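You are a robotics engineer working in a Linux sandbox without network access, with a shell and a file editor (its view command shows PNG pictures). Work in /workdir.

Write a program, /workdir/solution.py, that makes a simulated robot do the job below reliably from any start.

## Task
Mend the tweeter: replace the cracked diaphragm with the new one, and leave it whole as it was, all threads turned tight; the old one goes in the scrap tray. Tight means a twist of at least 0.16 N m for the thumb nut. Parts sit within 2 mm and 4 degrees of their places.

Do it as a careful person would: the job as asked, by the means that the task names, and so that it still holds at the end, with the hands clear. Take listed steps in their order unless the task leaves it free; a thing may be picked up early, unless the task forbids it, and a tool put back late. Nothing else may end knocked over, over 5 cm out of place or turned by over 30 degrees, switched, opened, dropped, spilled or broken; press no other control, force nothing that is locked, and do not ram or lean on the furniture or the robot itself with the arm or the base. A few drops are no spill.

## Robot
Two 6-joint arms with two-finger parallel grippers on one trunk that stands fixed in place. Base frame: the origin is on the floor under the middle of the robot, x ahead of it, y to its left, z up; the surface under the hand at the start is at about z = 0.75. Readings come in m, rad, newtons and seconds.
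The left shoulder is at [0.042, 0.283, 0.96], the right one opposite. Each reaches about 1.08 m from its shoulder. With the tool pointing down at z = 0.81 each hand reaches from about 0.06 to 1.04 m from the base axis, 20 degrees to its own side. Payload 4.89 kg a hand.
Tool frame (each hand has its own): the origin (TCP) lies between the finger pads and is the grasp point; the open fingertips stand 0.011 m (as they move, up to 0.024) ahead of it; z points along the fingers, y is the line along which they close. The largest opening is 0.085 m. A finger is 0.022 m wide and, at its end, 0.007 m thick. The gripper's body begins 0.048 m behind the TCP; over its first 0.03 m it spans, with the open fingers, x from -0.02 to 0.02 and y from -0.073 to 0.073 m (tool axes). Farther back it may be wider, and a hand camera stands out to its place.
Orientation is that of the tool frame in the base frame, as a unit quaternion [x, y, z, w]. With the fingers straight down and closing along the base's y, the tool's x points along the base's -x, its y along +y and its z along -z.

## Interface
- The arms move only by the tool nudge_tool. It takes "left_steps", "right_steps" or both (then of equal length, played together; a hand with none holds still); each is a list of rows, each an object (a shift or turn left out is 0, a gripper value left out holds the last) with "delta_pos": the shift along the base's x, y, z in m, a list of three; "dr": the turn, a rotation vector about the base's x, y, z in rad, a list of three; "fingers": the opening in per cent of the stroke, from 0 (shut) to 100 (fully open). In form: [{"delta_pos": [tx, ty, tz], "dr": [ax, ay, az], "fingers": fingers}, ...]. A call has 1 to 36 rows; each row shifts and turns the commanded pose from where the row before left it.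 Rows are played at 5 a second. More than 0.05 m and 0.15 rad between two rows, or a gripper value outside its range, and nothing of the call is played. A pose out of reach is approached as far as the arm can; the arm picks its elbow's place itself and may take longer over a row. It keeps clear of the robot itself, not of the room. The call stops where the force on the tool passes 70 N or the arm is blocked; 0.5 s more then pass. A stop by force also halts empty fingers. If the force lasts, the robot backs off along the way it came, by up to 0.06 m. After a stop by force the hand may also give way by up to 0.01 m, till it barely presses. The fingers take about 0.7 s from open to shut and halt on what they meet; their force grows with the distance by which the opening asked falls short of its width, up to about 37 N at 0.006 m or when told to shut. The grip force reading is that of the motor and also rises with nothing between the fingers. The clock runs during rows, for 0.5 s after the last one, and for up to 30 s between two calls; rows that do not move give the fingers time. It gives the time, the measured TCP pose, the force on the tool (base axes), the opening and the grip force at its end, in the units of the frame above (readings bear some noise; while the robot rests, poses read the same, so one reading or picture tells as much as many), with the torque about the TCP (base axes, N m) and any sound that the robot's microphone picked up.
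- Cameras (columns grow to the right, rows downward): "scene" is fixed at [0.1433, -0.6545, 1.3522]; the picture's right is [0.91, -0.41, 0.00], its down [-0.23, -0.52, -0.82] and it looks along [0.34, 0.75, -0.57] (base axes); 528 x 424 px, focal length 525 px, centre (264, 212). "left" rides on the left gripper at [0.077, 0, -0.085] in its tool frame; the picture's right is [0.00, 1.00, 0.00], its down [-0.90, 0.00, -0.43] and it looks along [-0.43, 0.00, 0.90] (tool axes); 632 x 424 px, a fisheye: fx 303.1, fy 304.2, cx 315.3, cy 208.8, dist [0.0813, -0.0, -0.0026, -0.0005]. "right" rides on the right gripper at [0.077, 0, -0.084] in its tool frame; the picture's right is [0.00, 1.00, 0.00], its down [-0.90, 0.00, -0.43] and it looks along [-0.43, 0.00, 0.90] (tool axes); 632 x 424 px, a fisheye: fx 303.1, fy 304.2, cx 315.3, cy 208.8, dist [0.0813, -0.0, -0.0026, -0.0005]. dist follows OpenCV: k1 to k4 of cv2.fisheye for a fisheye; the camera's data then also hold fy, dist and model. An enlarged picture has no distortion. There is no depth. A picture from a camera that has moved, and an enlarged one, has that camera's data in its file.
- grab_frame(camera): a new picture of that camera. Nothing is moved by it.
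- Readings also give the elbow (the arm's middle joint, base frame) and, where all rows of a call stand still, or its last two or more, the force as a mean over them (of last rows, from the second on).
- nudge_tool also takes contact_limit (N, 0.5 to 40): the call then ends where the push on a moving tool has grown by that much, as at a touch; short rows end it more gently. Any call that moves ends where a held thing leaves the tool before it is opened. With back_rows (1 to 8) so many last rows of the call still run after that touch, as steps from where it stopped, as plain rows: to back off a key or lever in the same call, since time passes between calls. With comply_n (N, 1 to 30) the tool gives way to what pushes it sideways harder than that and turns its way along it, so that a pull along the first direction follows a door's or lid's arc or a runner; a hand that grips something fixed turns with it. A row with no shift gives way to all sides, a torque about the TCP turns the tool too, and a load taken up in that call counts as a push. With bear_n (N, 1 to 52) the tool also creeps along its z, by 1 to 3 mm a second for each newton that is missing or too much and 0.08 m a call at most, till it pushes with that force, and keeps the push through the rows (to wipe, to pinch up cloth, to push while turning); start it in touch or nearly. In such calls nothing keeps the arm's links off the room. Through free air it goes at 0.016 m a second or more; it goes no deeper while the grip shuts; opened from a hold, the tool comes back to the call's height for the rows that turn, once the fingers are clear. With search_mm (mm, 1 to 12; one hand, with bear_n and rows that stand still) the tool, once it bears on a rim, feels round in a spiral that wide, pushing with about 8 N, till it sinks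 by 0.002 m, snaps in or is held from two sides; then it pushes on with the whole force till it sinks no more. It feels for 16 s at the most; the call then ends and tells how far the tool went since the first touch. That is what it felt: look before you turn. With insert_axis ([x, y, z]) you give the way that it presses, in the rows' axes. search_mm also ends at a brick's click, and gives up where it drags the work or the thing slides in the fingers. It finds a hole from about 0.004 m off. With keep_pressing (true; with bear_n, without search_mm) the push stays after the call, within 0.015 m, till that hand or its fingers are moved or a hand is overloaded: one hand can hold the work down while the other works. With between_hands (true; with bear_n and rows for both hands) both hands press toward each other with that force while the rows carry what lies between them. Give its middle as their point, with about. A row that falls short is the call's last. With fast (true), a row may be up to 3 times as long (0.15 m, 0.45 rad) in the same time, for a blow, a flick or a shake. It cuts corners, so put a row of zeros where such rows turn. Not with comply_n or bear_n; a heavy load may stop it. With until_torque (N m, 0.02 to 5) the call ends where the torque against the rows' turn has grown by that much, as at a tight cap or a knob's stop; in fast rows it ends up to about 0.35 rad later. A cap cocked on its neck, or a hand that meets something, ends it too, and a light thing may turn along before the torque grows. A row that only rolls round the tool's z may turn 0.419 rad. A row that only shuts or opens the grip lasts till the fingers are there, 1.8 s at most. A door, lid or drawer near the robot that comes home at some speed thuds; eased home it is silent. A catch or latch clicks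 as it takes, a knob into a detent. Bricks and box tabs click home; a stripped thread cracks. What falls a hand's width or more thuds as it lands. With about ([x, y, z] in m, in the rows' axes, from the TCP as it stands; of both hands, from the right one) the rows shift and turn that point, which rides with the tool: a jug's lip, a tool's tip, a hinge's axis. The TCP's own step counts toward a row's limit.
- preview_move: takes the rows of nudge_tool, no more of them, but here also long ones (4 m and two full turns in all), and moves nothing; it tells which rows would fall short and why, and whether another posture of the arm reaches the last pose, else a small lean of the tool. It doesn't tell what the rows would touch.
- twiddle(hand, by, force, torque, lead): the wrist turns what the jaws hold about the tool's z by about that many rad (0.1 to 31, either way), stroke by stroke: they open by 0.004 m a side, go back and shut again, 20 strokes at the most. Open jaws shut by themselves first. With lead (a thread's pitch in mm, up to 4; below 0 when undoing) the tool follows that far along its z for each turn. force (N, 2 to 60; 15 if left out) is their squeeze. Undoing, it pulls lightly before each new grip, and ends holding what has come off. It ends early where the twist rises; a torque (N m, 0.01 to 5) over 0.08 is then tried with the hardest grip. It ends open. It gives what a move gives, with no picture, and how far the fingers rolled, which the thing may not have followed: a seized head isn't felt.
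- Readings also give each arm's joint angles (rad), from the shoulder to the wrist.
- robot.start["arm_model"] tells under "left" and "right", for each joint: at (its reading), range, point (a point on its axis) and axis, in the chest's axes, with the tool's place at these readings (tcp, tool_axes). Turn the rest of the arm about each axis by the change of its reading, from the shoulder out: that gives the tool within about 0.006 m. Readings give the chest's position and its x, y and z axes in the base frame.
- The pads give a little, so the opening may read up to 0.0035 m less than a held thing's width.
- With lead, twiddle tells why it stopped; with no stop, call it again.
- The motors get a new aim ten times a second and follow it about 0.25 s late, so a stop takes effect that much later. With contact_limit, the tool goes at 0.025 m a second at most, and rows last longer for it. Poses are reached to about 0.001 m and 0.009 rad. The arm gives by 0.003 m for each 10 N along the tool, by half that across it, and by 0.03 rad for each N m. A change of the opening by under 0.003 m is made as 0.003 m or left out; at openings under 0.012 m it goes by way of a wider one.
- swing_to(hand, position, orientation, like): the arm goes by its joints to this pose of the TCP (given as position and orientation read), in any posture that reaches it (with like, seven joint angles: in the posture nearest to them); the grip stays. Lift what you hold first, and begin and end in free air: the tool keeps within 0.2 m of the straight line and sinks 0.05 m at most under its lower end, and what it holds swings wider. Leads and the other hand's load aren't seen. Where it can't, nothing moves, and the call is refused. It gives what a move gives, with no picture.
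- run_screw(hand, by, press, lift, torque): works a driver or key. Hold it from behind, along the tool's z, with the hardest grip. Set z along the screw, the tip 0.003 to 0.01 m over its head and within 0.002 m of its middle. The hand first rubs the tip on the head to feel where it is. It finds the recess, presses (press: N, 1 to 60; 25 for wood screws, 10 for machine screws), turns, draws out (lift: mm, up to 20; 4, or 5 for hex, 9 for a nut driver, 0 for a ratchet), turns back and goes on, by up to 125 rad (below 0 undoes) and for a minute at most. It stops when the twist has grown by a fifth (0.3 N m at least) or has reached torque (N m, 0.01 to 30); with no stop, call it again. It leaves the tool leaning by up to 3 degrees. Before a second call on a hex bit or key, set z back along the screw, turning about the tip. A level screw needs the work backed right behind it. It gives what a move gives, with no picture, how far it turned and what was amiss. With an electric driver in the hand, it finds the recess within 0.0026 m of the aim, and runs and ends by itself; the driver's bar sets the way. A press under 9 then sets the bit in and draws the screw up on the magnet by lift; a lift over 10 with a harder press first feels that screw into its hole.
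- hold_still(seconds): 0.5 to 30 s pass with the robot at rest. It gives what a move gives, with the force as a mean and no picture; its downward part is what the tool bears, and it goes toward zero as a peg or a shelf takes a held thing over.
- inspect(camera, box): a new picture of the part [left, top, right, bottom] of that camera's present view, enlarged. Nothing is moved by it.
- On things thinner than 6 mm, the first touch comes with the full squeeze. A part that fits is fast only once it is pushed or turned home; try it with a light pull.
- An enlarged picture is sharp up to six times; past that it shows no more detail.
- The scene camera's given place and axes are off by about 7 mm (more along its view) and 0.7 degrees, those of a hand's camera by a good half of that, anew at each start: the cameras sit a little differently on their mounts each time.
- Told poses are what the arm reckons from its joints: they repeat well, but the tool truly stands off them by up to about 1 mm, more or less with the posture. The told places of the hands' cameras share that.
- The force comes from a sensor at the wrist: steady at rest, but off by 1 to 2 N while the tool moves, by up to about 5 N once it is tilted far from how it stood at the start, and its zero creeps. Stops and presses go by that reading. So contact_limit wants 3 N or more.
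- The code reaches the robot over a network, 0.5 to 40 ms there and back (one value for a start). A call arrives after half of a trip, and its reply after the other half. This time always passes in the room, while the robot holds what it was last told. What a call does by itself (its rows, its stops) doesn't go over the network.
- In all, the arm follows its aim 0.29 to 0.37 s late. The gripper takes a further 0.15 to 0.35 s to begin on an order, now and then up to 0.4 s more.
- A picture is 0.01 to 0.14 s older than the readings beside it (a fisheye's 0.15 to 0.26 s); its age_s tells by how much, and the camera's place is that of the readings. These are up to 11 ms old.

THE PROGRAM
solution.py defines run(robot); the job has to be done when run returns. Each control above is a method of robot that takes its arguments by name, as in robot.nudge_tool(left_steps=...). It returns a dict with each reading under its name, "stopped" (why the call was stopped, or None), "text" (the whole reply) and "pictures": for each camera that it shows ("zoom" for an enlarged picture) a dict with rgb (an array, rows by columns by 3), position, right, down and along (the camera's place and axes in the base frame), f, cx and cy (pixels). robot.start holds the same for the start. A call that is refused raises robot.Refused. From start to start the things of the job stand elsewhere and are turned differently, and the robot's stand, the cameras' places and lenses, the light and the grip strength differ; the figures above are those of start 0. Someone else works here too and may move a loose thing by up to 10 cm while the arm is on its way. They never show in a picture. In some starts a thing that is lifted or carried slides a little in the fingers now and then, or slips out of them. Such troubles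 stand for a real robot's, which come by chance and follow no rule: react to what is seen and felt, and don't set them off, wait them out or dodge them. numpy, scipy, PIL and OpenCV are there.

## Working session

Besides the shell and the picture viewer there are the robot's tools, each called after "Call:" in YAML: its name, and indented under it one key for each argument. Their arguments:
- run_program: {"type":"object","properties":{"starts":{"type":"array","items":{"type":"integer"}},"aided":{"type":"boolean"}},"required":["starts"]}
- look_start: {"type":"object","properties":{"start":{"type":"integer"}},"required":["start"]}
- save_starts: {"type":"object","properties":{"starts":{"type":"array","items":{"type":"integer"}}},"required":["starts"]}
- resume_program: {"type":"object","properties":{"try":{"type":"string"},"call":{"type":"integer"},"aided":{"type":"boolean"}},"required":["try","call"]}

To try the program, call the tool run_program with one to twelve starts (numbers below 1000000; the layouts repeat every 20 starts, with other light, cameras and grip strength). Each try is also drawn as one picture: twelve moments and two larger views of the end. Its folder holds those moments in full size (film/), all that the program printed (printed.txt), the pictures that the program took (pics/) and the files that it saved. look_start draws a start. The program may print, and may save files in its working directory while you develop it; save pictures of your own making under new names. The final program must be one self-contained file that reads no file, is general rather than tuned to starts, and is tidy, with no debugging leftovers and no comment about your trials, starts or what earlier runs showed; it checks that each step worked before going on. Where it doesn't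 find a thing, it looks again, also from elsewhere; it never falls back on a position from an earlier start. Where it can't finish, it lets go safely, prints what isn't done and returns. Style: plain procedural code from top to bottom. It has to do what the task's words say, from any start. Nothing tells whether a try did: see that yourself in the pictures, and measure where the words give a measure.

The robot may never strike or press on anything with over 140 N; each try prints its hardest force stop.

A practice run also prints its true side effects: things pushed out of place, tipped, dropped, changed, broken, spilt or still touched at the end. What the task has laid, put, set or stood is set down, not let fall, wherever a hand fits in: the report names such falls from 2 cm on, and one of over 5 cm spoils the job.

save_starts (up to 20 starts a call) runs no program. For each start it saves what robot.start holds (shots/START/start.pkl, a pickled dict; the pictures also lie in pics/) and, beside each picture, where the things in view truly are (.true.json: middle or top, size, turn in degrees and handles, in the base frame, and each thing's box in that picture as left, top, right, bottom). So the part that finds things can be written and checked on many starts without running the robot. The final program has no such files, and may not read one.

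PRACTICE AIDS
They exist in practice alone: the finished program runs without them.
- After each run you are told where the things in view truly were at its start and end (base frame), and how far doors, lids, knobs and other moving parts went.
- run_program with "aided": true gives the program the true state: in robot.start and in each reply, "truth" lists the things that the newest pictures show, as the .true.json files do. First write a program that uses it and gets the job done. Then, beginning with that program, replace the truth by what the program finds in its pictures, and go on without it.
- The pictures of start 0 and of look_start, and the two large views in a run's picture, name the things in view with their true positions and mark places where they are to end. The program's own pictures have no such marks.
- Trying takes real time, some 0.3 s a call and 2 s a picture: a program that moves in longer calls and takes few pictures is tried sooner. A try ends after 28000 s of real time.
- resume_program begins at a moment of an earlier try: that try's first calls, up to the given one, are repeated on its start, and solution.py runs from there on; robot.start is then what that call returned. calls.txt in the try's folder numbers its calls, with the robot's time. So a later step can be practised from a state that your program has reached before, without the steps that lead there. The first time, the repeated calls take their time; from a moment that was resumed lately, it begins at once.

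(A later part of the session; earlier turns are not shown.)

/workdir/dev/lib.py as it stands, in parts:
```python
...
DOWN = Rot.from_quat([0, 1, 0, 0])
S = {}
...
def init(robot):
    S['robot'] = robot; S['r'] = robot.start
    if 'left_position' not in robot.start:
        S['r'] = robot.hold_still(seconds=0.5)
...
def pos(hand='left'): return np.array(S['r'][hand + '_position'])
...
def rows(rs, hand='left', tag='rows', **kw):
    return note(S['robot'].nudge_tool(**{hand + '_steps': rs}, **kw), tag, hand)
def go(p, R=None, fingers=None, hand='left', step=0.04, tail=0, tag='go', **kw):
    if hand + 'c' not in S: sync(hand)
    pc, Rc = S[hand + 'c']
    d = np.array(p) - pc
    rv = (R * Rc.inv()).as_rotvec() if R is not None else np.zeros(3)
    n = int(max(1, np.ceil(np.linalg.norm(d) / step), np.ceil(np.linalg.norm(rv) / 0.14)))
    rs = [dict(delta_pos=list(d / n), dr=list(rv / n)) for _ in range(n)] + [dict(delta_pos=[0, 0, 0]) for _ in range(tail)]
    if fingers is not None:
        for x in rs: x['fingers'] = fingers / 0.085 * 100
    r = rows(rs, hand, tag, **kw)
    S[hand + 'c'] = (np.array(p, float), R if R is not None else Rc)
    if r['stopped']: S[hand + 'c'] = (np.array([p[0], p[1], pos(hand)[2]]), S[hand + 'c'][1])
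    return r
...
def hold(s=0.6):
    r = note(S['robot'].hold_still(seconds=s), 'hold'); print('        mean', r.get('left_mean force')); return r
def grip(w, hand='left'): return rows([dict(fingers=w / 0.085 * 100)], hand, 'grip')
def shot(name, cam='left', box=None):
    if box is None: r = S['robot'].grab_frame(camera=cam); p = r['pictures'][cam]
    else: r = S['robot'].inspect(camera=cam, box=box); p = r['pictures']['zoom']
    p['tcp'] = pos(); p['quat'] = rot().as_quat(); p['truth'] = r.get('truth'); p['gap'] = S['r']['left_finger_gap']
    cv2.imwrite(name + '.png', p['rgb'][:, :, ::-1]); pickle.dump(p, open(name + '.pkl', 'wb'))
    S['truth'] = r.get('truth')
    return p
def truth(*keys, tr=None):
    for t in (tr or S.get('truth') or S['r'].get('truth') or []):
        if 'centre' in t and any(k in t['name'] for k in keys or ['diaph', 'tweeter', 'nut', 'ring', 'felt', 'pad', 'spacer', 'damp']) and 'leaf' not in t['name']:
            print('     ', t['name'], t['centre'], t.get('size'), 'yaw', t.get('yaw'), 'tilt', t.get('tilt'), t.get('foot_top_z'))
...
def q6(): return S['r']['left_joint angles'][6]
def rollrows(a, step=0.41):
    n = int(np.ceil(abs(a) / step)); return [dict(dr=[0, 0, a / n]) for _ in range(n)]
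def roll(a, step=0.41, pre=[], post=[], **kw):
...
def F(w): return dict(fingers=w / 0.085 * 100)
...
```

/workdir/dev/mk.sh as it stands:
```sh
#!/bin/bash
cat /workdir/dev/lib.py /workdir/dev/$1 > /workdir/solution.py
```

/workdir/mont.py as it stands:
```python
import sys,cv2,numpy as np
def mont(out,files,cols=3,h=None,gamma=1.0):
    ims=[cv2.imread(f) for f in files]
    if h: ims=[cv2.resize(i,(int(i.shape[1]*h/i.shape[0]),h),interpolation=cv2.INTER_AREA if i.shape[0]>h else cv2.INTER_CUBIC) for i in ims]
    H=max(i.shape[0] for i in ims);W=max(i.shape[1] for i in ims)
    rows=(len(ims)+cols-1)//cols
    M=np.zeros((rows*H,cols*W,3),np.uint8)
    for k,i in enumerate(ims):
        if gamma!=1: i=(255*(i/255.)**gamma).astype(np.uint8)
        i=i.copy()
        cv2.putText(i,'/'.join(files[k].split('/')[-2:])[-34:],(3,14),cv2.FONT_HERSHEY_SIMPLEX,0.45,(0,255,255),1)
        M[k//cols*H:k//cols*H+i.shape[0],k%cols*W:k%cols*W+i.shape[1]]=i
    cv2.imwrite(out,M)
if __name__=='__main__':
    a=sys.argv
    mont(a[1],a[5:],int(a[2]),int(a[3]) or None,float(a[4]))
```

Call:
resume_program:
  try: "008_start5"
  call: 169
  aided: true

```text
start 5: the program ran to its end; ended at 476 s after 120 calls; force stops 0; side effects: hd nut2 is still touched; picture: runs/009_start5/film.png
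truly, at the start (base frame, m): new diaphragm middle [0.437, 0.002, 0.768], turned -90.0 degrees; tweeter cover middle [0.392, 0.13, 0.822], turned -90.0 degrees; thumb nut middle [0.429, 0.13, 0.846], turned -90.0 degrees; thumb nut middle [0.374, 0.162, 0.846], turned -90.0 degrees; thumb nut middle [0.374, 0.098, 0.846], turned -90.0 degrees; scrap tray top [0.377, -0.115, 0.764], turned -90.0 degrees; heavy stapler lever middle [0.837, 0.335, 0.954], turned to -0.0 degrees (shut 0.0, open 32.0); paper roll middle [0.575, 0.305, 0.778], turned 180.0 degrees; tweeter leaflet middle [0.596, 0.043, 0.881], turned -90.0 degrees; staple strip middle [0.58, 0.39, 0.755], turned -90.0 degrees; pencil middle [0.64, 0.475, 0.753], turned -90.0 degrees; adding machine total key middle [0.729, -0.129, 0.781], slid to -0.0 (shut 0.0, open 0.003); hole punch lever middle [0.879, 0.114, 0.929], turned to -0.0 degrees (shut 0.0, open 34.0); adding machine zero key middle [0.729, -0.101, 0.781], slid to -0.0 (shut 0.0, open 0.003); pencil middle [0.64, 0.499, 0.753], turned -90.0 degrees; scrap tray middle [0.377, -0.115, 0.772], turned -90.0 degrees
truly, at the end (base frame, m): new diaphragm middle [0.391, 0.131, 0.806], turned -89.0 degrees; spacer ring middle [0.391, 0.131, 0.815], turned -89.0 degrees; damping pad middle [0.391, 0.13, 0.824], turned -89.0 degrees; tweeter cover middle [0.391, 0.13, 0.822], turned -89.0 degrees; thumb nut middle [0.391, 0.23, 0.77], turned -111.0 degrees; thumb nut middle [0.372, 0.163, 0.852], turned -120.0 degrees; thumb nut middle [0.331, 0.23, 0.77], turned -105.0 degrees; cracked diaphragm middle [0.376, -0.115, 0.772], turned -90.0 degrees; scrap tray top [0.377, -0.115, 0.764], turned -90.0 degrees; tweeter magnet middle [0.391,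 0.131, 0.804], turned -89.0 degrees; repair work board middle [0.392, 0.13, 0.758], turned -90.0 degrees; tweeter leaflet middle [0.596, 0.043, 0.881], turned -90.0 degrees; paper roll middle [0.575, 0.305, 0.778], turned 180.0 degrees; scrap tray middle [0.377, -0.115, 0.772], turned -90.0 degrees; staple strip middle [0.58, 0.39, 0.755], turned -90.0 degrees; pencil middle [0.64, 0.475, 0.753], turned -90.0 degrees
truly, parts that move: heavy stapler lever turns from 0 (shut) to 32 (open) degrees: -0 at the start, -0 to -0 on the way, -0 at the end; adding machine total key slides from 0 (shut) to 3 (open) mm: -0 at the start, -0 to -0 on the way, -0 at the end; hole punch lever turns from 0 (shut) to 34 (open) degrees: -0 at the start, -0 to -0 on the way, -0 at the end; adding machine zero key slides from 0 (shut) to 3 (open) mm: -0 at the start, -0 to -0 on the way, -0 at the end; adding machine one key slides from 0 (shut) to 3 (open) mm: -0 at the start, -0 to -0 on the way, -0 at the end
4 g=36.9 stop=None 
go         t=461.9 p=[0.3764 0.1624 0.8868] rv=[ 0.   -0.11  0.11] F=[-0.6, -0.3, -1.2] T=[0.06, -0.06, 0.0] gap=0.0224 g=36.9 stop=None 
touch      t=463.7 p=[0.3755 0.1619 0.8834] rv=[ 0.11 -0.11  0.11] F=[0.1, -0.7, -0.6] T=[0.11, -0.01, 0.01] gap=0.0224 g=36.9 stop=stopped in row 6 (left hand): the force on the tool changed by as much as was asked; the commanded pose now li []
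   PROBE nut [0.002 0.   ] xy [ 2.  -0.1] z 0.8834 [0.1, -0.7, -0.6]
go         t=464.4 p=[0.3754 0.1623 0.887 ] rv=[ 0.   -0.11  0.11] F=[0.3, -0.2, -0.9] T=[0.04, 0.05, -0.01] gap=0.0224 g=36.5 stop=None 
go         t=465.2 p=[0.3743 0.1622 0.8867] rv=[ 0.   -0.11  0.11] F=[-0.6, -0.2, -1.0] T=[0.05, -0.07, -0.01] gap=0.0224 g=36.6 stop=None 
touch      t=468.2 p=[0.3741 0.1625 0.8777] rv=[0.   0.   0.11] F=[-1.0, 0.2, -1.0] T=[0.01, -0.11, -0.04] gap=0.0224 g=36.2 stop=stopped in row 12 (left hand): the force on the tool changed by as much as was asked; the commanded pose now l []
   PROBE nut [0.001 0.   ] xy [0.6 0.5] z 0.8777 [-1.0, 0.2, -1.0]
go         t=469.0 p=[0.3741 0.1626 0.8867] rv=[ 0.   -0.11  0.11] F=[-1.3, -0.6, -1.1] T=[0.09, -0.19, 0.0] gap=0.022 g=35.8 stop=None 
go         t=469.8 p=[0.3735 0.1604 0.8874] rv=[ 0.11 -0.11  0.11] F=[-0.3, -1.0, -1.5] T=[0.15, -0.04, 0.0] gap=0.022 g=36.0 stop=None 
touch      t=471.6 p=[0.3734 0.1603 0.8839] rv=[ 0.   -0.11  0.11] F=[-0.5, -0.8, 0.3] T=[0.14, -0.1, -0.01] gap=0.022 g=36.2 stop=stopped in row 6 (left hand): the force on the tool changed by as much as was asked; the commanded pose now li []
   PROBE nut [ 0.    -0.002] xy [-0.1 -1.7] z 0.8839 [-0.5, -0.8, 0.3]
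go         t=472.4 p=[0.3735 0.1604 0.8869] rv=[ 0.   -0.11  0.11] F=[-0.5, -0.9, -1.2] T=[0.13, -0.05, 0.0] gap=0.022 g=35.9 stop=None 
go         t=473.2 p=[0.3732 0.1623 0.8866] rv=[ 0.   -0.11  0.11] F=[-0.3, -0.3, -1.2] T=[0.06, -0.03, 0.0] gap=0.022 g=36.1 stop=None 
touch      t=476.0 p=[0.373 0.163 0.878] rv=[0.23 0.   0.11] F=[-2.4, 1.7, -0.8] T=[0.17, -0.07, -0.04] gap=0.022 g=35.6 stop=stopped in row 12 (left hand): the force on the tool changed by as much as was asked; the commanded pose now l []
   PROBE nut [0. 0.] xy [-0.5  1. ] z 0.878 [-2.4, 1.7, -0.8]
      thumb nut [0.391, 0.23, 0.77] [0.023, 0.023, 0.021] yaw -111.0 tilt 0 [0.76, 0.781]
      thumb nut [0.373, 0.162, 0.871] [0.023, 0.023, 0.021] yaw -123.0 tilt 0 [0.86, 0.881]
      thumb nut [0.331, 0.23, 0.77] [0.023, 0.023, 0.021] yaw -105.0 tilt 0 [0.76, 0.781]
```

```bash
cd /workdir/runs/009_start5; grep -v -e "^go .*stop=None" -e "^touch" printed.txt | cut -c1-150; cat calls.txt | tail -3;  python3 ../../mont.py ../../pics/m.png 5 380 0.8 new?.png ring.png pad.png cov?.png nut?.png
```

```text
grip       t=315.1 p=[0.4374 0.0024 0.7831] rv=[0.11 0.   0.  ] F=[-0.5, -0.7, -0.7] T=[0.11, -0.07, -0.01] gap=0.05 g=36.6 stop=None 
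      new diaphragm [0.437, 0.002, 0.885] [0.05, 0.05, 0.017] yaw -90.0 tilt 0 [0.877, 0.894]
   PROBE dia [0.003 0.   ] xy [3.3 0.6] z 0.826 [-0.4, -0.8, -1.0]
   PROBE dia [0.002 0.   ] xy [ 2.3 -0.1] z 0.8259 [-0.1, -1.0, -0.8]
   PROBE dia [0.001 0.   ] xy [0.8 0.5] z 0.8251 [-1.1, -1.3, -0.8]
   PROBE dia [ 0.    -0.002] xy [ 0.3 -1.8] z 0.8261 [0.0, -1.3, -0.7]
   PROBE dia [0. 0.] xy [0.  0.2] z 0.821 [-0.8, -0.6, -0.3]
      new diaphragm [0.392, 0.13, 0.807] [0.05, 0.05, 0.017] yaw -90.0 tilt 0 [0.798, 0.815]
grip       t=336.1 p=[0.3925 0.1302 0.8209] rv=[0.11 0.   0.  ] F=[-0.6, -0.7, -0.2] T=[0.12, -0.07, 0.02] gap=0.06 g=0.0 stop=None 
      new diaphragm [0.392, 0.13, 0.806] [0.05, 0.05, 0.017] yaw -90.0 tilt 0 [0.798, 0.815]
grip       t=343.3 p=[0.3431 0.4195 0.7835] rv=[0.11 0.11 0.  ] F=[-0.5, -0.1, -1.1] T=[0.04, -0.05, 0.01] gap=0.05 g=36.8 stop=None 
   PROBE ring [0.003 0.   ] xy [3.4 0.4] z 0.8353 [-0.6, -0.7, -0.4]
   PROBE ring [0.002 0.   ] xy [1.6 0.1] z 0.8316 [-0.2, -0.5, -0.5]
   PROBE ring [0.001 0.   ] xy [1.4 0.1] z 0.8314 [-0.6, -0.3, -0.7]
   PROBE ring [ 0.    -0.002] xy [ 0.2 -1.5] z 0.8354 [-0.1, -1.1, -0.8]
   PROBE ring [0. 0.] xy [-0.1 -0.1] z 0.8356 [-0.9, -0.6, 0.2]
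      spacer ring [0.342, 0.419, 0.767] [0.05, 0.05, 0.014] yaw -90.0 tilt 0 [0.76, 0.774]
grip       t=369.4 p=[0.3924 0.1299 0.8356] rv=[0.11 0.11 0.  ] F=[-0.6, -0.6, -0.5] T=[0.1, -0.07, 0.01] gap=0.06 g=0.1 stop=None 
      spacer ring [0.391, 0.13, 0.815] [0.05, 0.05, 0.014] yaw -90.0 tilt 0 [0.808, 0.822]
grip       t=376.8 p=[0.4439 0.4198 0.7876] rv=[0.   0.11 0.  ] F=[-0.3, -1.0, -0.1] T=[0.15, -0.05, 0.01] gap=0.042 g=32.3 stop=None 
   PROBE pad [0.003 0.   ] xy [3.7 0.5] z 0.8495 [-0.9, -0.6, 0.1]
   PROBE pad [0.002 0.   ] xy [2.4 0.2] z 0.8451 [-0.9, -0.5, -0.5]
   PROBE pad [0.001 0.   ] xy [0.7 0. ] z 0.8454 [-0.1, -0.6, -0.5]
   PROBE pad [ 0.    -0.002] xy [ 0.3 -2.2] z 0.8492 [-0.4, 0.0, -0.2]
   PROBE pad [0. 0.] xy [ 0.6 -0.2] z 0.8456 [-0.3, 0.0, -0.6]
      damping pad [0.443, 0.419, 0.766] [0.042, 0.042, 0.013] yaw -90.0 tilt 0 [0.76, 0.773]
grip       t=402.2 p=[0.3931 0.1297 0.8456] rv=[0.   0.11 0.  ] F=[-0.2, -0.1, -0.6] T=[0.02, -0.02, 0.01] gap=0.0544 g=0.1 stop=None 
      damping pad [0.391, 0.129, 0.824] [0.042, 0.042, 0.013] yaw -90.0 tilt 0 [0.818, 0.831]
grip       t=409.0 p=[0.3922 0.3308 0.8223] rv=[ 0.35  0.   30.27] F=[0.2, -1.3, -1.0] T=[0.15, -0.04, 0.01] gap=0.0276 g=38.2 stop=None 
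   PROBE cover [0.003 0.   ] xy [3.8 0.4] z 0.894 [-0.3, 0.0, -2.0]
   PROBE cover [0.002 0.   ] xy [2.5 0.5] z 0.8925 [-0.9, 0.0, -2.6]
   PROBE cover [0.001 0.   ] xy [1.2 0.5] z 0.8915 [-0.7, -0.5, -1.4]
   PROBE cover [ 0.    -0.002] xy [ 0.  -1.6] z 0.8905 [0.1, -0.8, -2.0]
   PROBE cover [0. 0.] xy [0.2 0.6] z 0.8895 [-0.2, -0.2, -2.4]
      tweeter cover [0.391, 0.129, 0.889] [0.1, 0.1, 0.049] yaw -92.0 tilt 0 [0.865, 0.914]
grip       t=447.5 p=[0.3932 0.1304 0.8781] rv=[ 0.12 -0.12 30.27] F=[-0.7, -0.9, -0.3] T=[0.15, -0.09, 0.01] gap=0.0396 g=0.0 stop=None 
      tweeter cover [0.392, 0.129, 0.822] [0.1, 0.1, 0.049] yaw -90.0 tilt 0 [0.798, 0.847]
grip       t=454.2 p=[0.4518 0.2305 0.7954] rv=[ 0.11 -0.11  0.11] F=[-0.3, -1.1, -1.4] T=[0.17, -0.03, -0.01] gap=0.0224 g=36.8 stop=None 
   PROBE nut [0.003 0.   ] xy [2.9 0.5] z 0.8835 [-0.3, -0.7, -0.7]
   PROBE nut [0.002 0.   ] xy [ 2.  -0.1] z 0.8834 [0.1, -0.7, -0.6]
   PROBE nut [0.001 0.   ] xy [0.6 0.5] z 0.8777 [-1.0, 0.2, -1.0]
   PROBE nut [ 0.    -0.002] xy [-0.1 -1.7] z 0.8839 [-0.5, -0.8, 0.3]
   PROBE nut [0. 0.] xy [-0.5  1. ] z 0.878 [-2.4, 1.7, -0.8]
      thumb nut [0.391, 0.23, 0.77] [0.023, 0.023, 0.021] yaw -111.0 tilt 0 [0.76, 0.781]
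      thumb nut [0.373, 0.162, 0.871] [0.023, 0.023, 0.021] yaw -123.0 tilt 0 [0.86, 0.881]
      thumb nut [0.331, 0.23, 0.77] [0.023, 0.023, 0.021] yaw -105.0 tilt 0 [0.76, 0.781]
287 473.2 s nudge_tool
288 476.0 s nudge_tool
289 476.1 s inspect
```

View /workdir/pics/m.png

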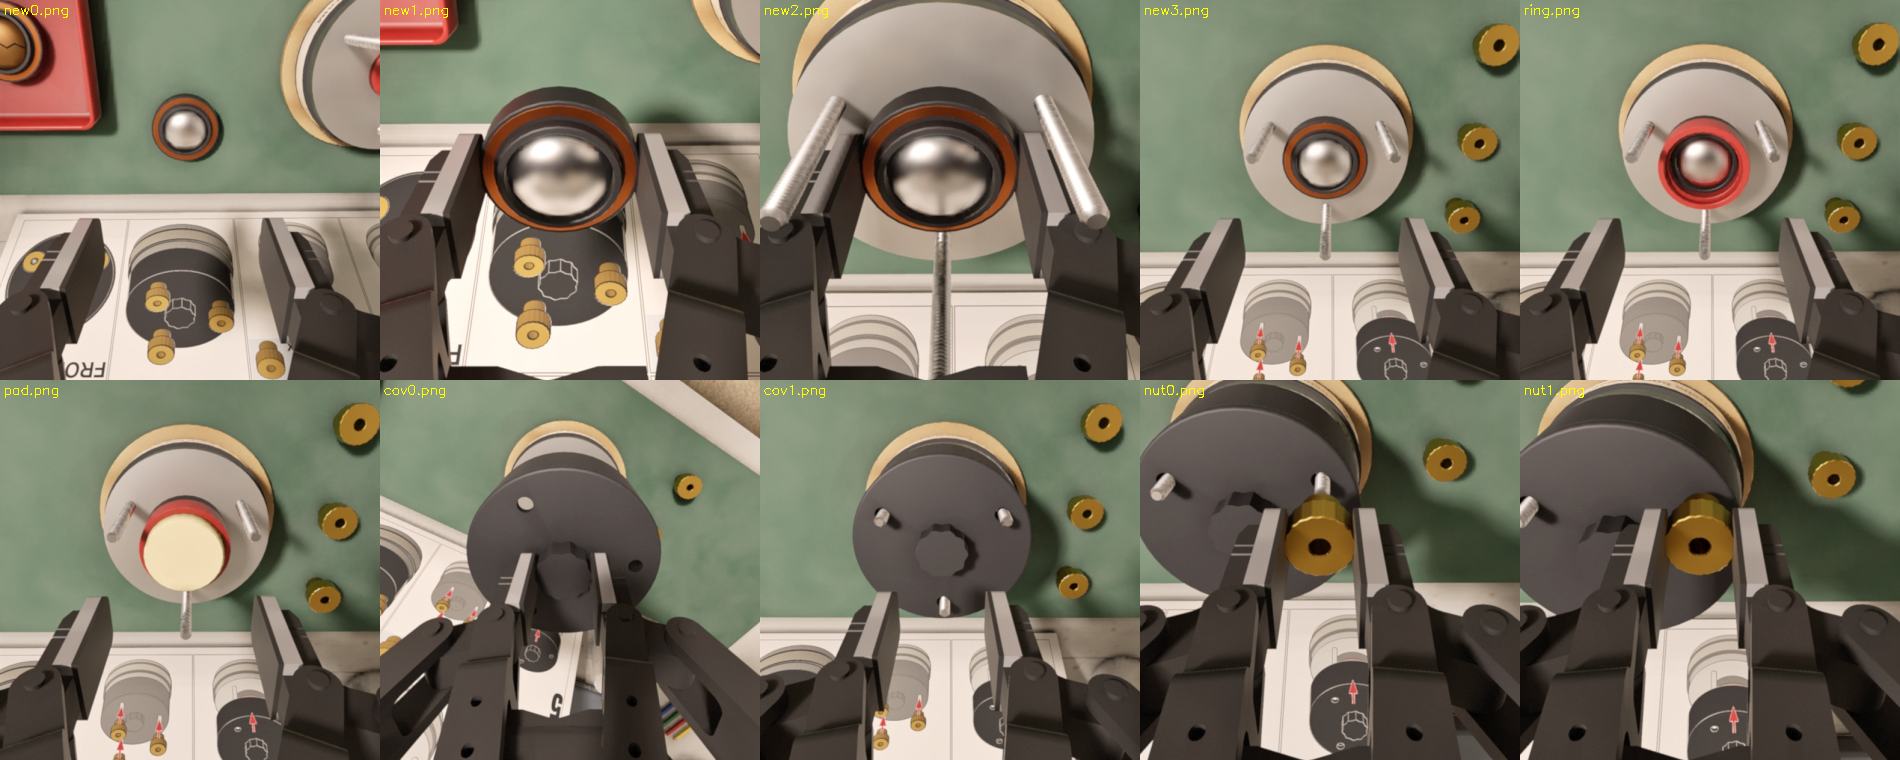

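```bash
cd /workdir/runs/009_start5; awk '/t=409.0/,/t=447.5/' printed.txt | cut -c1-220; cat /workdir/runs/009_start5/calls.txt | sed -n '236,290p' | tr '\n' ';'
```

```text
grip       t=409.0 p=[0.3922 0.3308 0.8223] rv=[ 0.35  0.   30.27] F=[0.2, -1.3, -1.0] T=[0.15, -0.04, 0.01] gap=0.0276 g=38.2 stop=None 
go         t=410.2 p=[0.3917 0.3305 0.9294] rv=[ 0.35  0.12 30.27] F=[0.0, -1.0, -1.9] T=[0.18, 0.0, 0.0] gap=0.0276 g=37.9 stop=None 
go         t=412.0 p=[0.3925 0.1299 0.9296] rv=[ 0.12  0.   30.13] F=[-0.2, -0.4, -2.1] T=[0.08, -0.03, 0.0] gap=0.0276 g=37.4 stop=None 
go         t=412.8 p=[0.3961 0.1304 0.9156] rv=[ 0.    0.   30.16] F=[-1.3, -0.2, -2.0] T=[0.04, -0.18, 0.01] gap=0.0276 g=37.8 stop=None 
touch      t=417.8 p=[0.3963 0.1304 0.894 ] rv=[ 0.12  0.   30.16] F=[-0.3, 0.0, -2.0] T=[0.01, -0.05, 0.01] gap=0.0276 g=37.2 stop=None 
   PROBE cover [0.003 0.   ] xy [3.8 0.4] z 0.894 [-0.3, 0.0, -2.0]
go         t=418.6 p=[0.3958 0.1298 0.9146] rv=[ 0.12  0.   30.16] F=[0.5, -0.4, -2.6] T=[0.08, 0.07, -0.01] gap=0.0276 g=37.4 stop=None 
go         t=419.4 p=[0.3947 0.1305 0.9141] rv=[ 0.12  0.   30.16] F=[-0.2, -0.6, -3.0] T=[0.1, -0.03, -0.01] gap=0.0276 g=38.0 stop=None 
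touch      t=424.4 p=[0.395  0.1305 0.8925] rv=[ 0.12  0.   30.16] F=[-0.9, 0.0, -2.6] T=[0.02, -0.12, 0.01] gap=0.0276 g=37.6 stop=None 
   PROBE cover [0.002 0.   ] xy [2.5 0.5] z 0.8925 [-0.9, 0.0, -2.6]
go         t=425.1 p=[0.3951 0.1305 0.9135] rv=[ 0.12  0.   30.16] F=[-0.1, -0.5, -2.4] T=[0.1, -0.03, -0.01] gap=0.0276 g=37.2 stop=None 
go         t=425.9 p=[0.3936 0.1304 0.9137] rv=[ 0.12  0.   30.16] F=[0.1, -0.8, -3.3] T=[0.13, 0.0, 0.0] gap=0.0276 g=37.4 stop=None 
touch      t=430.9 p=[0.3937 0.1305 0.8915] rv=[ 0.12  0.   30.16] F=[-0.7, -0.5, -1.4] T=[0.08, -0.1, 0.01] gap=0.0276 g=38.0 stop=None 
   PROBE cover [0.001 0.   ] xy [1.2 0.5] z 0.8915 [-0.7, -0.5, -1.4]
go         t=431.7 p=[0.394  0.1304 0.9128] rv=[ 0.12  0.   30.16] F=[-0.2, 0.1, -2.5] T=[-0.01, -0.03, 0.0] gap=0.0276 g=38.1 stop=None 
go         t=432.5 p=[0.3932 0.1279 0.913 ] rv=[ 0.12  0.   30.16] F=[0.2, 0.2, -1.9] T=[-0.02, 0.04, -0.01] gap=0.0276 g=37.3 stop=None 
touch      t=437.5 p=[0.3925 0.1284 0.8905] rv=[ 0.12  0.   30.16] F=[0.1, -0.8, -2.0] T=[0.13, 0.03, 0.01] gap=0.0276 g=37.3 stop=None 
   PROBE cover [ 0.    -0.002] xy [ 0.  -1.6] z 0.8905 [0.1, -0.8, -2.0]
go         t=438.2 p=[0.3926 0.1283 0.9115] rv=[ 0.12  0.   30.16] F=[-1.3, -0.2, -1.9] T=[0.04, -0.17, 0.0] gap=0.0276 g=37.3 stop=None 
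go         t=439.0 p=[0.3924 0.1298 0.911 ] rv=[ 0.12  0.   30.16] F=[-0.2, -0.8, -2.5] T=[0.12, -0.03, 0.01] gap=0.0276 g=37.5 stop=None 
touch      t=444.0 p=[0.3927 0.1306 0.8895] rv=[ 0.12  0.   30.16] F=[-0.2, -0.2, -2.4] T=[0.05, -0.01, 0.0] gap=0.0276 g=37.8 stop=None 
   PROBE cover [0. 0.] xy [0.2 0.6] z 0.8895 [-0.2, -0.2, -2.4]
touch      t=446.3 p=[0.3932 0.1304 0.8781] rv=[ 0.12 -0.12 30.27] F=[-1.4, -1.0, -0.5] T=[0.19, -0.15, 0.07] gap=0.0276 g=38.0 stop=stopped in row 9 (left hand): the force on the tool changed by as much as was asked; th
      tweeter cover [0.391, 0.129, 0.889] [0.1, 0.1, 0.049] yaw -92.0 tilt 0 [0.865, 0.914]
grip       t=447.5 p=[0.3932 0.1304 0.8781] rv=[ 0.12 -0.12 30.27] F=[-0.7, -0.9, -0.3] T=[0.15, -0.09, 0.01] gap=0.0396 g=0.0 stop=None 
236 397.2 s nudge_tool;237 397.9 s nudge_tool;238 401.0 s nudge_tool;239 402.2 s nudge_tool;240 403.1 s nudge_tool;241 403.2 s inspect;242 404.5 s nudge_tool;243 406.3 s nudge_tool;244 407.7 s nudge_tool;245 409.0 s nudge_tool;246 410.2 s nudge_tool;247 412.0 s nudge_tool;248 412.0 s inspect;249 412.8 s nudge_tool;250 417.8 s nudge_tool;251 418.6 s nudge_tool;252 419.4 s nudge_tool;253 424.4 s nudge_tool;254 425.1 s nudge_tool;255 425.9 s nudge_tool;256 430.9 s nudge_tool;257 431.7 s nudge_tool;258 432.5 s nudge_tool;259 437.5 s nudge_tool;260 438.2 s nudge_tool;261 439.0 s nudge_tool;262 444.0 s nudge_tool;263 446.3 s nudge_tool;264 447.5 s nudge_tool;265 448.4 s nudge_tool;266 449.8 s nudge_tool;267 449.8 s inspect;268 451.1 s nudge_tool;269 452.4 s nudge_tool;270 454.2 s nudge_tool;271 455.6 s nudge_tool;272 456.8 s nudge_tool;273 457.6 s nudge_tool;274 457.6 s inspect;275 458.4 s nudge_tool;276 460.3 s nudge_tool;277 461.1 s nudge_tool;278 461.9 s nudge_tool;279 463.7 s nudge_tool;280 464.4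 s nudge_tool;281 465.2 s nudge_tool;282 468.2 s nudge_tool;283 469.0 s nudge_tool;284 469.8 s nudge_tool;285 471.6 s nudge_tool;286 472.4 s nudge_tool;287 473.2 s nudge_tool;288 476.0 s nudge_tool;289 476.1 s inspect;
```

```bash
cd /workdir/dev; python3 - <<'E'
s=open('lib.py').read()
s=s.replace("rs = [dict(delta_pos=list(d / n), dr=list(rv / n)) for _ in range(n)] +","rs = [dict(delta_pos=list(a), dr=list(b)) for a, b in zip(split(d, n), split(rv, n))] +")
s=s.replace("return [dict(dr=[0, 0, a / n]) for _ in range(n)]","return [dict(dr=list(b)) for b in split([0, 0, a], n)]")
s+='''
def split(v, n): return np.round(np.diff(np.round(np.outer(np.arange(n + 1) / n, v), 4), axis=0), 4)
'''
open('lib.py','w').write(s)
E
cat > e7.py <<'E'
def run(robot):
    init(robot)
    B = [215, 170, 415, 370]
    S['leftc'] = (pos(), DOWN)
    def Z(dz): return [dict(delta_pos=[0, 0, dz])]
    roll(2.85 - q6(), pre=[F(0.032)])
    shot('a', box=B); truth('nut', 'magnet')
    for k in range(6):
        roll(-5.7, pre=[F(0.019)] + Z(-0.0009), until_torque=0.1)
        shot(f'n{k}', box=B); truth('nut', 'magnet')
        if k == 0:
            rows(Z(0.001) + Z(0.001) + Z(0) + Z(0) + Z(0)); rows(Z(-0.001) + Z(-0.001))
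        roll(2.85 - q6(), pre=[F(0.032)])
    grip(0.0); hold()
    for k in range(40):
        r = roll(-0.14)
        if abs(r['left_wrist_torque'][2]) > 0.3: break
    hold(); shot('z', box=B); truth('nut', 'magnet', 'cover')
    grip(0.032); hold()
E
./mk.sh e7.py
```

```text
(no output)
```

Call:
resume_program:
  try: "009_start5"
  call: 288
  aided: true

```text
start 5: the program ran to its end; ended at 568 s after 68 calls; force stops 0; side effects: hd cover is still touched; picture: runs/010_start5/film.png
truly, at the start (base frame, m): new diaphragm middle [0.437, 0.002, 0.768], turned -90.0 degrees; tweeter cover middle [0.392, 0.13, 0.822], turned -90.0 degrees; thumb nut middle [0.429, 0.13, 0.846], turned -90.0 degrees; thumb nut middle [0.374, 0.162, 0.846], turned -90.0 degrees; thumb nut middle [0.374, 0.098, 0.846], turned -90.0 degrees; scrap tray top [0.377, -0.115, 0.764], turned -90.0 degrees; heavy stapler lever middle [0.837, 0.335, 0.954], turned to -0.0 degrees (shut 0.0, open 32.0); paper roll middle [0.575, 0.305, 0.778], turned 180.0 degrees; tweeter leaflet middle [0.596, 0.043, 0.881], turned -90.0 degrees; staple strip middle [0.58, 0.39, 0.755], turned -90.0 degrees; pencil middle [0.64, 0.475, 0.753], turned -90.0 degrees; adding machine total key middle [0.729, -0.129, 0.781], slid to -0.0 (shut 0.0, open 0.003); hole punch lever middle [0.879, 0.114, 0.929], turned to -0.0 degrees (shut 0.0, open 34.0); adding machine zero key middle [0.729, -0.101, 0.781], slid to -0.0 (shut 0.0, open 0.003); pencil middle [0.64, 0.499, 0.753], turned -90.0 degrees; scrap tray middle [0.377, -0.115, 0.772], turned -90.0 degrees
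truly, at the end (base frame, m): new diaphragm middle [0.392, 0.13, 0.806], turned -90.0 degrees; spacer ring middle [0.392, 0.13, 0.815], turned -90.0 degrees; damping pad middle [0.392, 0.129, 0.824], turned -90.0 degrees; tweeter cover middle [0.393, 0.129, 0.822], turned -90.0 degrees; thumb nut middle [0.392, 0.23, 0.77], turned -111.0 degrees; thumb nut middle [0.155, 0.073, 0.056], turned 161.0 degrees; thumb nut middle [0.331, 0.23, 0.77], turned -105.0 degrees; cracked diaphragm middle [0.376, -0.115, 0.772], turned -90.0 degrees; scrap tray top [0.377, -0.115, 0.764], turned -90.0 degrees; tweeter magnet middle [0.392, 0.13, 0.804], turned -90.0 degrees; repair work board middle [0.392, 0.13, 0.758], turned -90.0 degrees; tweeter leaflet middle [0.596, 0.043, 0.881], turned -90.0 degrees; paper roll middle [0.575, 0.305, 0.778], turned 180.0 degrees; scrap tray middle [0.377, -0.115, 0.772], turned -90.0 degrees; staple strip middle [0.58, 0.39, 0.755], turned -90.0 degrees; pencil middle [0.64, 0.475, 0.753], turned -90.0 degrees
truly, parts that move: heavy stapler lever turns from 0 (shut) to 32 (open) degrees: -0 at the start, -0 to -0 on the way, -0 at the end; adding machine total key slides from 0 (shut) to 3 (open) mm: -0 at the start, -0 to -0 on the way, -0 at the end; hole punch lever turns from 0 (shut) to 34 (open) degrees: -0 at the start, -0 to -0 on the way, -0 at the end; adding machine zero key slides from 0 (shut) to 3 (open) mm: -0 at the start, -0 to -0 on the way, -0 at the end; adding machine one key slides from 0 (shut) to 3 (open) mm: -0 at the start, -0 to -0 on the way, -0 at the end
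.8667] rv=[  0.26   0.13 -97.38] F=[-0.2, -0.7, -0.4] T=[0.11, -0.06, 0.03] gap=0.0056 g=36.7 stop=None 
roll       t=557.9 p=[0.3737 0.1626 0.8667] rv=[   0.27    0.   -105.21] F=[-0.4, -0.9, -0.8] T=[0.13, -0.07, 0.02] gap=0.0052 g=36.6 stop=None 
roll       t=558.7 p=[0.3737 0.1626 0.8667] rv=[   0.27    0.   -113.1 ] F=[-0.8, -0.8, -0.1] T=[0.13, -0.13, 0.08] gap=0.0056 g=37.0 stop=None 
roll       t=559.5 p=[0.3738 0.1626 0.8664] rv=[   0.28    0.   -121.18] F=[0.0, -0.3, -0.6] T=[0.06, -0.03, 0.03] gap=0.0056 g=37.1 stop=None 
roll       t=560.2 p=[0.3738 0.1626 0.8664] rv=[   0.29    0.   -129.33] F=[-0.1, -1.7, -0.2] T=[0.24, -0.04, 0.03] gap=0.0056 g=36.7 stop=None 
roll       t=561.0 p=[0.3738 0.1626 0.8664] rv=[   0.3     0.   -137.55] F=[0.2, -0.9, -0.6] T=[0.15, 0.02, 0.05] gap=0.0056 g=37.3 stop=None 
roll       t=561.8 p=[0.3738 0.1626 0.8664] rv=[   0.3     0.   -145.09] F=[0.2, -1.1, -0.4] T=[0.16, 0.02, 0.08] gap=0.0056 g=37.3 stop=None 
roll       t=562.6 p=[0.3738 0.1625 0.8664] rv=[   0.32    0.   -153.29] F=[-0.4, -0.6, -0.5] T=[0.09, -0.05, 0.04] gap=0.0056 g=36.5 stop=None 
roll       t=563.4 p=[0.3738 0.1625 0.8664] rv=[   0.33    0.   -161.36] F=[-0.5, -1.9, -0.7] T=[0.26, -0.05, 0.02] gap=0.0056 g=36.2 stop=None 
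roll       t=564.1 p=[0.3738 0.1625 0.8664] rv=[   0.34    0.   -169.44] F=[-1.0, -0.9, -0.6] T=[0.15, -0.11, 0.07] gap=0.0056 g=36.8 stop=None 
roll       t=564.9 p=[0.3738 0.1625 0.8664] rv=[   0.35    0.   -177.36] F=[0.3, -1.3, -0.2] T=[0.18, 0.05, 0.06] gap=0.0056 g=36.5 stop=None 
hold       t=566.0 p=[0.3738 0.1625 0.8664] rv=[   0.35    0.   -177.36] F=[0.1, -1.2, -0.2] T=[0.18, 0.01, 0.03] gap=0.0056 g=36.5 stop=None 
        mean [0.11, -1.24, -0.31]
      tweeter cover [0.393, 0.129, 0.822] [0.1, 0.1, 0.049] yaw -91.0 tilt 0 [0.798, 0.847]
      thumb nut [0.392, 0.23, 0.77] [0.023, 0.023, 0.021] yaw -111.0 tilt 0 [0.76, 0.781]
      thumb nut [0.155, 0.073, 0.056] [0.023, 0.023, 0.021] yaw 161.0 tilt 180 [0.046, 0.067]
      thumb nut [0.331, 0.23, 0.77] [0.023, 0.023, 0.021] yaw -105.0 tilt 0 [0.76, 0.781]
      tweeter magnet [0.392, 0.13, 0.804] [0.104, 0.104, 0.088] yaw -90.0 tilt 0 [0.76, 0.848]
grip       t=567.3 p=[0.3737 0.1628 0.8664] rv=[   0.18    0.18 -177.36] F=[-0.4, 0.3, -0.3] T=[0.24, 0.04, 0.0] gap=0.0316 g=0.0 stop=None 
hold       t=568.4 p=[0.3737 0.1628 0.8664] rv=[   0.18    0.18 -177.36] F=[-0.8, 0.4, -0.5] T=[0.23, 0.0, 0.0] gap=0.0316 g=0.0 stop=None 
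        mean [-0.46, 0.35, -0.4]
```

```bash
cd /workdir/runs/010_start5; grep -v -e "^go .*stop=None" -e "0.23, 0.77" printed.txt | cut -c1-250; cat calls.txt | tail -3
```

```text
roll       t=478.2 p=[0.3733 0.1621 0.8716] rv=[  0.15  -0.   143.17] F=[-0.1, -0.1, -0.7] T=[0.04, 0.02, 0.0] gap=0.032 g=0.0 stop=None ['heard: thud']
      thumb nut [0.155, 0.073, 0.056] [0.023, 0.023, 0.021] yaw 161.0 tilt 180 [0.046, 0.067]
      tweeter magnet [0.392, 0.13, 0.804] [0.104, 0.104, 0.088] yaw -90.0 tilt 0 [0.76, 0.848]
roll       t=482.4 p=[0.3741 0.1624 0.8708] rv=[  0.53  -0.   176.45] F=[-0.8, -0.6, -0.5] T=[0.1, -0.11, 0.0] gap=0.0192 g=0.0 stop=None 
      thumb nut [0.155, 0.073, 0.056] [0.023, 0.023, 0.021] yaw 161.0 tilt 180 [0.046, 0.067]
      tweeter magnet [0.392, 0.13, 0.804] [0.104, 0.104, 0.088] yaw -90.0 tilt 0 [0.76, 0.848]
rows       t=484.0 p=[0.3738 0.1623 0.8729] rv=[  0.53  -0.   176.68] F=[-0.4, -1.0, -0.6] T=[0.16, -0.05, -0.01] gap=0.0192 g=0.1 stop=None 
rows       t=485.0 p=[0.3738 0.1624 0.871 ] rv=[  0.53  -0.   176.68] F=[-0.6, -0.1, -1.0] T=[0.03, -0.08, 0.01] gap=0.0192 g=0.0 stop=None 
roll       t=489.2 p=[0.3737 0.1624 0.8711] rv=[ -0.     0.15 143.02] F=[-0.2, -0.7, -0.4] T=[0.1, -0.02, 0.0] gap=0.032 g=0.1 stop=None 
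roll       t=493.2 p=[0.3738 0.1619 0.87  ] rv=[  0.35  -0.35 175.87] F=[0.5, -1.3, -0.5] T=[0.19, 0.08, 0.0] gap=0.0192 g=0.0 stop=None 
      thumb nut [0.155, 0.073, 0.056] [0.023, 0.023, 0.021] yaw 161.0 tilt 180 [0.046, 0.067]
      tweeter magnet [0.392, 0.13, 0.804] [0.104, 0.104, 0.088] yaw -90.0 tilt 0 [0.76, 0.848]
roll       t=497.2 p=[0.3738 0.1619 0.8704] rv=[ -0.    -0.   143.64] F=[-1.0, -0.1, -1.1] T=[0.02, -0.14, 0.0] gap=0.032 g=0.1 stop=None 
roll       t=501.4 p=[0.3736 0.1618 0.8694] rv=[  0.18   0.18 176.79] F=[-0.8, -0.5, -0.8] T=[0.09, -0.1, 0.0] gap=0.0192 g=0.0 stop=None 
      thumb nut [0.155, 0.073, 0.056] [0.023, 0.023, 0.021] yaw 161.0 tilt 180 [0.046, 0.067]
      tweeter magnet [0.392, 0.13, 0.804] [0.104, 0.104, 0.088] yaw -90.0 tilt 0 [0.76, 0.848]
roll       t=505.5 p=[0.3738 0.1622 0.869 ] rv=[  0.3   -0.   143.27] F=[-0.4, -0.9, -0.5] T=[0.14, -0.05, -0.01] gap=0.032 g=0.2 stop=None 
roll       t=509.9 p=[0.3736 0.162  0.8684] rv=[ -0.     0.35 176.45] F=[-0.9, -0.9, -0.3] T=[0.15, -0.1, -0.01] gap=0.0192 g=0.1 stop=None 
      thumb nut [0.155, 0.073, 0.056] [0.023, 0.023, 0.021] yaw 161.0 tilt 180 [0.046, 0.067]
      tweeter magnet [0.392, 0.13, 0.804] [0.104, 0.104, 0.088] yaw -90.0 tilt 0 [0.76, 0.848]
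roll       t=513.9 p=[0.3735 0.1624 0.8684] rv=[ -0.     0.15 143.75] F=[0.2, -0.9, -1.0] T=[0.13, 0.04, 0.01] gap=0.032 g=0.0 stop=None 
roll       t=518.5 p=[0.3736 0.1619 0.8672] rv=[  0.18  -0.35 176.68] F=[-0.1, -1.1, -0.5] T=[0.17, 0.01, 0.0] gap=0.0192 g=0.1 stop=None 
      thumb nut [0.155, 0.073, 0.056] [0.023, 0.023, 0.021] yaw 161.0 tilt 180 [0.046, 0.067]
      tweeter magnet [0.392, 0.13, 0.804] [0.104, 0.104, 0.088] yaw -90.0 tilt 0 [0.76, 0.848]
roll       t=522.6 p=[0.3737 0.1619 0.8668] rv=[ -0.     0.15 143.17] F=[-0.8, -0.9, -0.9] T=[0.14, -0.11, 0.0] gap=0.032 g=0.1 stop=None 
roll       t=526.8 p=[0.3738 0.1621 0.8663] rv=[  0.18  -0.35 176.45] F=[0.0, -1.2, -0.2] T=[0.18, 0.01, 0.0] gap=0.0192 g=0.1 stop=None 
      thumb nut [0.155, 0.073, 0.056] [0.023, 0.023, 0.021] yaw 161.0 tilt 180 [0.046, 0.067]
      tweeter magnet [0.392, 0.13, 0.804] [0.104, 0.104, 0.088] yaw -90.0 tilt 0 [0.76, 0.848]
roll       t=530.8 p=[0.3742 0.1623 0.8666] rv=[  0.15  -0.   143.38] F=[-1.0, -0.9, -1.0] T=[0.13, -0.13, 0.01] gap=0.032 g=0.0 stop=None 
grip       t=532.2 p=[0.3741 0.1622 0.8666] rv=[  0.15  -0.   143.28] F=[-1.0, -0.7, -0.8] T=[0.05, -0.06, 0.01] gap=0.0056 g=36.8 stop=None 
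hold       t=533.3 p=[0.3741 0.1622 0.8666] rv=[  0.15  -0.   143.28] F=[-1.0, -0.8, -0.9] T=[0.06, -0.08, -0.01] gap=0.0056 g=37.0 stop=None 
        mean [-1.01, -0.73, -0.84]
roll       t=534.1 p=[0.3738 0.1623 0.8666] rv=[ -0.     0.15 135.44] F=[0.7, -1.7, -0.5] T=[0.2, 0.06, 0.06] gap=0.0052 g=36.5 stop=None 
roll       t=534.9 p=[0.3738 0.1623 0.8666] rv=[ -0.     0.14 127.43] F=[-0.4, -1.3, -0.4] T=[0.19, -0.05, 0.06] gap=0.0056 g=36.8 stop=None 
roll       t=535.7 p=[0.3738 0.1623 0.8666] rv=[  0.14   0.14 119.33] F=[-0.7, -1.1, -1.2] T=[0.14, -0.07, 0.04] gap=0.0056 g=35.9 stop=None 
roll       t=536.4 p=[0.3737 0.1623 0.8666] rv=[  0.13   0.13 111.19] F=[-0.5, -0.9, -0.6] T=[0.14, -0.05, 0.01] gap=0.0056 g=36.3 stop=None 
roll       t=537.2 p=[0.3737 0.1622 0.8666] rv=[  0.13   0.13 103.24] F=[-0.3, -0.6, -0.1] T=[0.09, -0.03, 0.05] gap=0.0056 g=36.6 stop=None 
roll       t=538.1 p=[0.3737 0.1622 0.8666] rv=[-0.    0.13 95.43] F=[-0.4, -0.9, -0.6] T=[0.13, -0.04, 0.08] gap=0.0056 g=36.2 stop=None 
roll       t=538.9 p=[0.3736 0.1622 0.8666] rv=[ 0.13  0.   87.08] F=[0.2, -0.7, -0.9] T=[0.11, 0.05, 0.06] gap=0.0056 g=36.5 stop=None 
roll       t=539.7 p=[0.3736 0.1621 0.8666] rv=[ 0.12  0.   79.29] F=[-0.2, -0.5, -0.9] T=[0.1, -0.01, 0.02] gap=0.0056 g=36.9 stop=None 
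roll       t=540.5 p=[0.3735 0.1621 0.8666] rv=[ 0.12  0.12 71.29] F=[-0.8, -0.8, -0.3] T=[0.14, -0.09, 0.08] gap=0.0056 g=36.5 stop=None 
roll       t=541.3 p=[0.3735 0.1621 0.8666] rv=[ 0.12  0.12 63.34] F=[-0.4, -0.7, -0.8] T=[0.14, -0.02, 0.07] gap=0.0056 g=36.5 stop=None 
roll       t=542.1 p=[0.3734 0.1621 0.8666] rv=[ 0.12  0.12 55.03] F=[-0.3, -1.1, -0.2] T=[0.19, 0.01, 0.03] gap=0.0056 g=36.8 stop=None 
roll       t=542.9 p=[0.3733 0.1622 0.8666] rv=[ 0.12  0.   47.18] F=[-0.4, -1.0, -1.0] T=[0.17, -0.02, 0.04] gap=0.0052 g=37.0 stop=None 
roll       t=543.7 p=[0.3733 0.1622 0.8666] rv=[ 0.12  0.   39.15] F=[0.0, -0.7, -1.3] T=[0.13, 0.03, 0.1] gap=0.0056 g=36.7 stop=None 
roll       t=544.5 p=[0.3732 0.1621 0.8667] rv=[ 0.12  0.   31.21] F=[0.3, -0.8, -0.6] T=[0.16, 0.09, 0.05] gap=0.0056 g=36.1 stop=None 
roll       t=545.2 p=[0.3731 0.1622 0.8667] rv=[ 0.12  0.   23.07] F=[-0.6, -0.9, -1.2] T=[0.19, -0.04, 0.03] gap=0.0056 g=36.8 stop=None 
roll       t=546.0 p=[0.3731 0.1623 0.8667] rv=[ 0.11  0.   15.06] F=[-0.8, -1.1, -0.4] T=[0.22, -0.07, 0.05] gap=0.0052 g=37.1 stop=None 
roll       t=546.8 p=[0.373  0.1623 0.8667] rv=[0.11 0.   6.88] F=[-0.1, -0.8, -0.5] T=[0.16, 0.03, 0.07] gap=0.0056 g=36.5 stop=None 
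roll       t=547.6 p=[0.373  0.1624 0.8667] rv=[ 0.11  0.11 -0.8 ] F=[-1.9, 0.9, 0.0] T=[0.15, 0.02, 0.06] gap=0.0056 g=36.4 stop=None 
roll       t=548.4 p=[0.3732 0.1624 0.8667] rv=[ 0.23  0.11 -8.95] F=[-0.4, -1.0, -0.8] T=[0.19, -0.06, 0.03] gap=0.0056 g=36.5 stop=None 
roll       t=549.2 p=[0.3732 0.1625 0.8667] rv=[  0.23   0.12 -16.91] F=[-0.1, -0.9, 0.1] T=[0.19, 0.0, 0.06] gap=0.0052 g=37.0 stop=None 
roll       t=550.0 p=[0.3732 0.1626 0.8667] rv=[  0.23   0.   -24.82] F=[-0.6, -0.4, -0.7] T=[0.12, -0.07, 0.07] gap=0.0056 g=36.0 stop=None 
roll       t=550.7 p=[0.3734 0.1625 0.8667] rv=[  0.12  -0.12 -32.99] F=[-1.0, -0.5, -0.4] T=[0.15, -0.06, 0.03] gap=0.0056 g=37.0 stop=None 
roll       t=551.5 p=[0.3735 0.1625 0.8667] rv=[  0.23   0.   -40.86] F=[-0.5, -0.6, -1.2] T=[0.09, -0.09, 0.02] gap=0.0056 g=36.7 stop=None 
roll       t=552.3 p=[0.3735 0.1625 0.8667] rv=[  0.24   0.   -48.93] F=[-0.4, -0.7, -1.2] T=[0.12, -0.06, 0.1] gap=0.0056 g=36.1 stop=None 
roll       t=553.1 p=[0.3735 0.1625 0.8667] rv=[  0.24   0.   -56.97] F=[0.3, -0.3, -0.7] T=[0.06, 0.04, 0.06] gap=0.0056 g=36.8 stop=None 
roll       t=553.9 p=[0.3735 0.1626 0.8667] rv=[  0.24   0.   -65.35] F=[-0.2, -0.9, -1.5] T=[0.14, -0.06, 0.04] gap=0.0056 g=37.1 stop=None 
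roll       t=554.8 p=[0.3736 0.1626 0.8667] rv=[  0.25   0.   -73.17] F=[0.2, -0.7, -1.1] T=[0.12, 0.02, 0.04] gap=0.0052 g=36.9 stop=None 
roll       t=555.5 p=[0.3736 0.1626 0.8667] rv=[  0.12   0.   -80.99] F=[-0.1, -0.6, -1.2] T=[0.11, -0.02, 0.09] gap=0.0056 g=36.4 stop=None 
roll       t=556.3 p=[0.3736 0.1626 0.8667] rv=[  0.13   0.   -89.19] F=[0.1, -1.1, -0.5] T=[0.16, -0.01, 0.05] gap=0.0056 g=36.8 stop=None 
roll       t=557.1 p=[0.3737 0.1626 0.8667] rv=[  0.26   0.13 -97.38] F=[-0.2, -0.7, -0.4] T=[0.11, -0.06, 0.03] gap=0.0056 g=36.7 stop=None 
roll       t=557.9 p=[0.3737 0.1626 0.8667] rv=[   0.27    0.   -105.21] F=[-0.4, -0.9, -0.8] T=[0.13, -0.07, 0.02] gap=0.0052 g=36.6 stop=None 
roll       t=558.7 p=[0.3737 0.1626 0.8667] rv=[   0.27    0.   -113.1 ] F=[-0.8, -0.8, -0.1] T=[0.13, -0.13, 0.08] gap=0.0056 g=37.0 stop=None 
roll       t=559.5 p=[0.3738 0.1626 0.8664] rv=[   0.28    0.   -121.18] F=[0.0, -0.3, -0.6] T=[0.06, -0.03, 0.03] gap=0.0056 g=37.1 stop=None 
roll       t=560.2 p=[0.3738 0.1626 0.8664] rv=[   0.29    0.   -129.33] F=[-0.1, -1.7, -0.2] T=[0.24, -0.04, 0.03] gap=0.0056 g=36.7 stop=None 
roll       t=561.0 p=[0.3738 0.1626 0.8664] rv=[   0.3     0.   -137.55] F=[0.2, -0.9, -0.6] T=[0.15, 0.02, 0.05] gap=0.0056 g=37.3 stop=None 
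roll       t=561.8 p=[0.3738 0.1626 0.8664] rv=[   0.3     0.   -145.09] F=[0.2, -1.1, -0.4] T=[0.16, 0.02, 0.08] gap=0.0056 g=37.3 stop=None 
roll       t=562.6 p=[0.3738 0.1625 0.8664] rv=[   0.32    0.   -153.29] F=[-0.4, -0.6, -0.5] T=[0.09, -0.05, 0.04] gap=0.0056 g=36.5 stop=None 
roll       t=563.4 p=[0.3738 0.1625 0.8664] rv=[   0.33    0.   -161.36] F=[-0.5, -1.9, -0.7] T=[0.26, -0.05, 0.02] gap=0.0056 g=36.2 stop=None 
roll       t=564.1 p=[0.3738 0.1625 0.8664] rv=[   0.34    0.   -169.44] F=[-1.0, -0.9, -0.6] T=[0.15, -0.11, 0.07] gap=0.0056 g=36.8 stop=None 
roll       t=564.9 p=[0.3738 0.1625 0.8664] rv=[   0.35    0.   -177.36] F=[0.3, -1.3, -0.2] T=[0.18, 0.05, 0.06] gap=0.0056 g=36.5 stop=None 
hold       t=566.0 p=[0.3738 0.1625 0.8664] rv=[   0.35    0.   -177.36] F=[0.1, -1.2, -0.2] T=[0.18, 0.01, 0.03] gap=0.0056 g=36.5 stop=None 
        mean [0.11, -1.24, -0.31]
      tweeter cover [0.393, 0.129, 0.822] [0.1, 0.1, 0.049] yaw -91.0 tilt 0 [0.798, 0.847]
      thumb nut [0.155, 0.073, 0.056] [0.023, 0.023, 0.021] yaw 161.0 tilt 180 [0.046, 0.067]
      tweeter magnet [0.392, 0.13, 0.804] [0.104, 0.104, 0.088] yaw -90.0 tilt 0 [0.76, 0.848]
grip       t=567.3 p=[0.3737 0.1628 0.8664] rv=[   0.18    0.18 -177.36] F=[-0.4, 0.3, -0.3] T=[0.24, 0.04, 0.0] gap=0.0316 g=0.0 stop=None 
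hold       t=568.4 p=[0.3737 0.1628 0.8664] rv=[   0.18    0.18 -177.36] F=[-0.8, 0.4, -0.5] T=[0.23, 0.0, 0.0] gap=0.0316 g=0.0 stop=None 
        mean [-0.46, 0.35, -0.4]
354 566.0 s inspect
355 567.3 s nudge_tool
356 568.4 s hold_still
```

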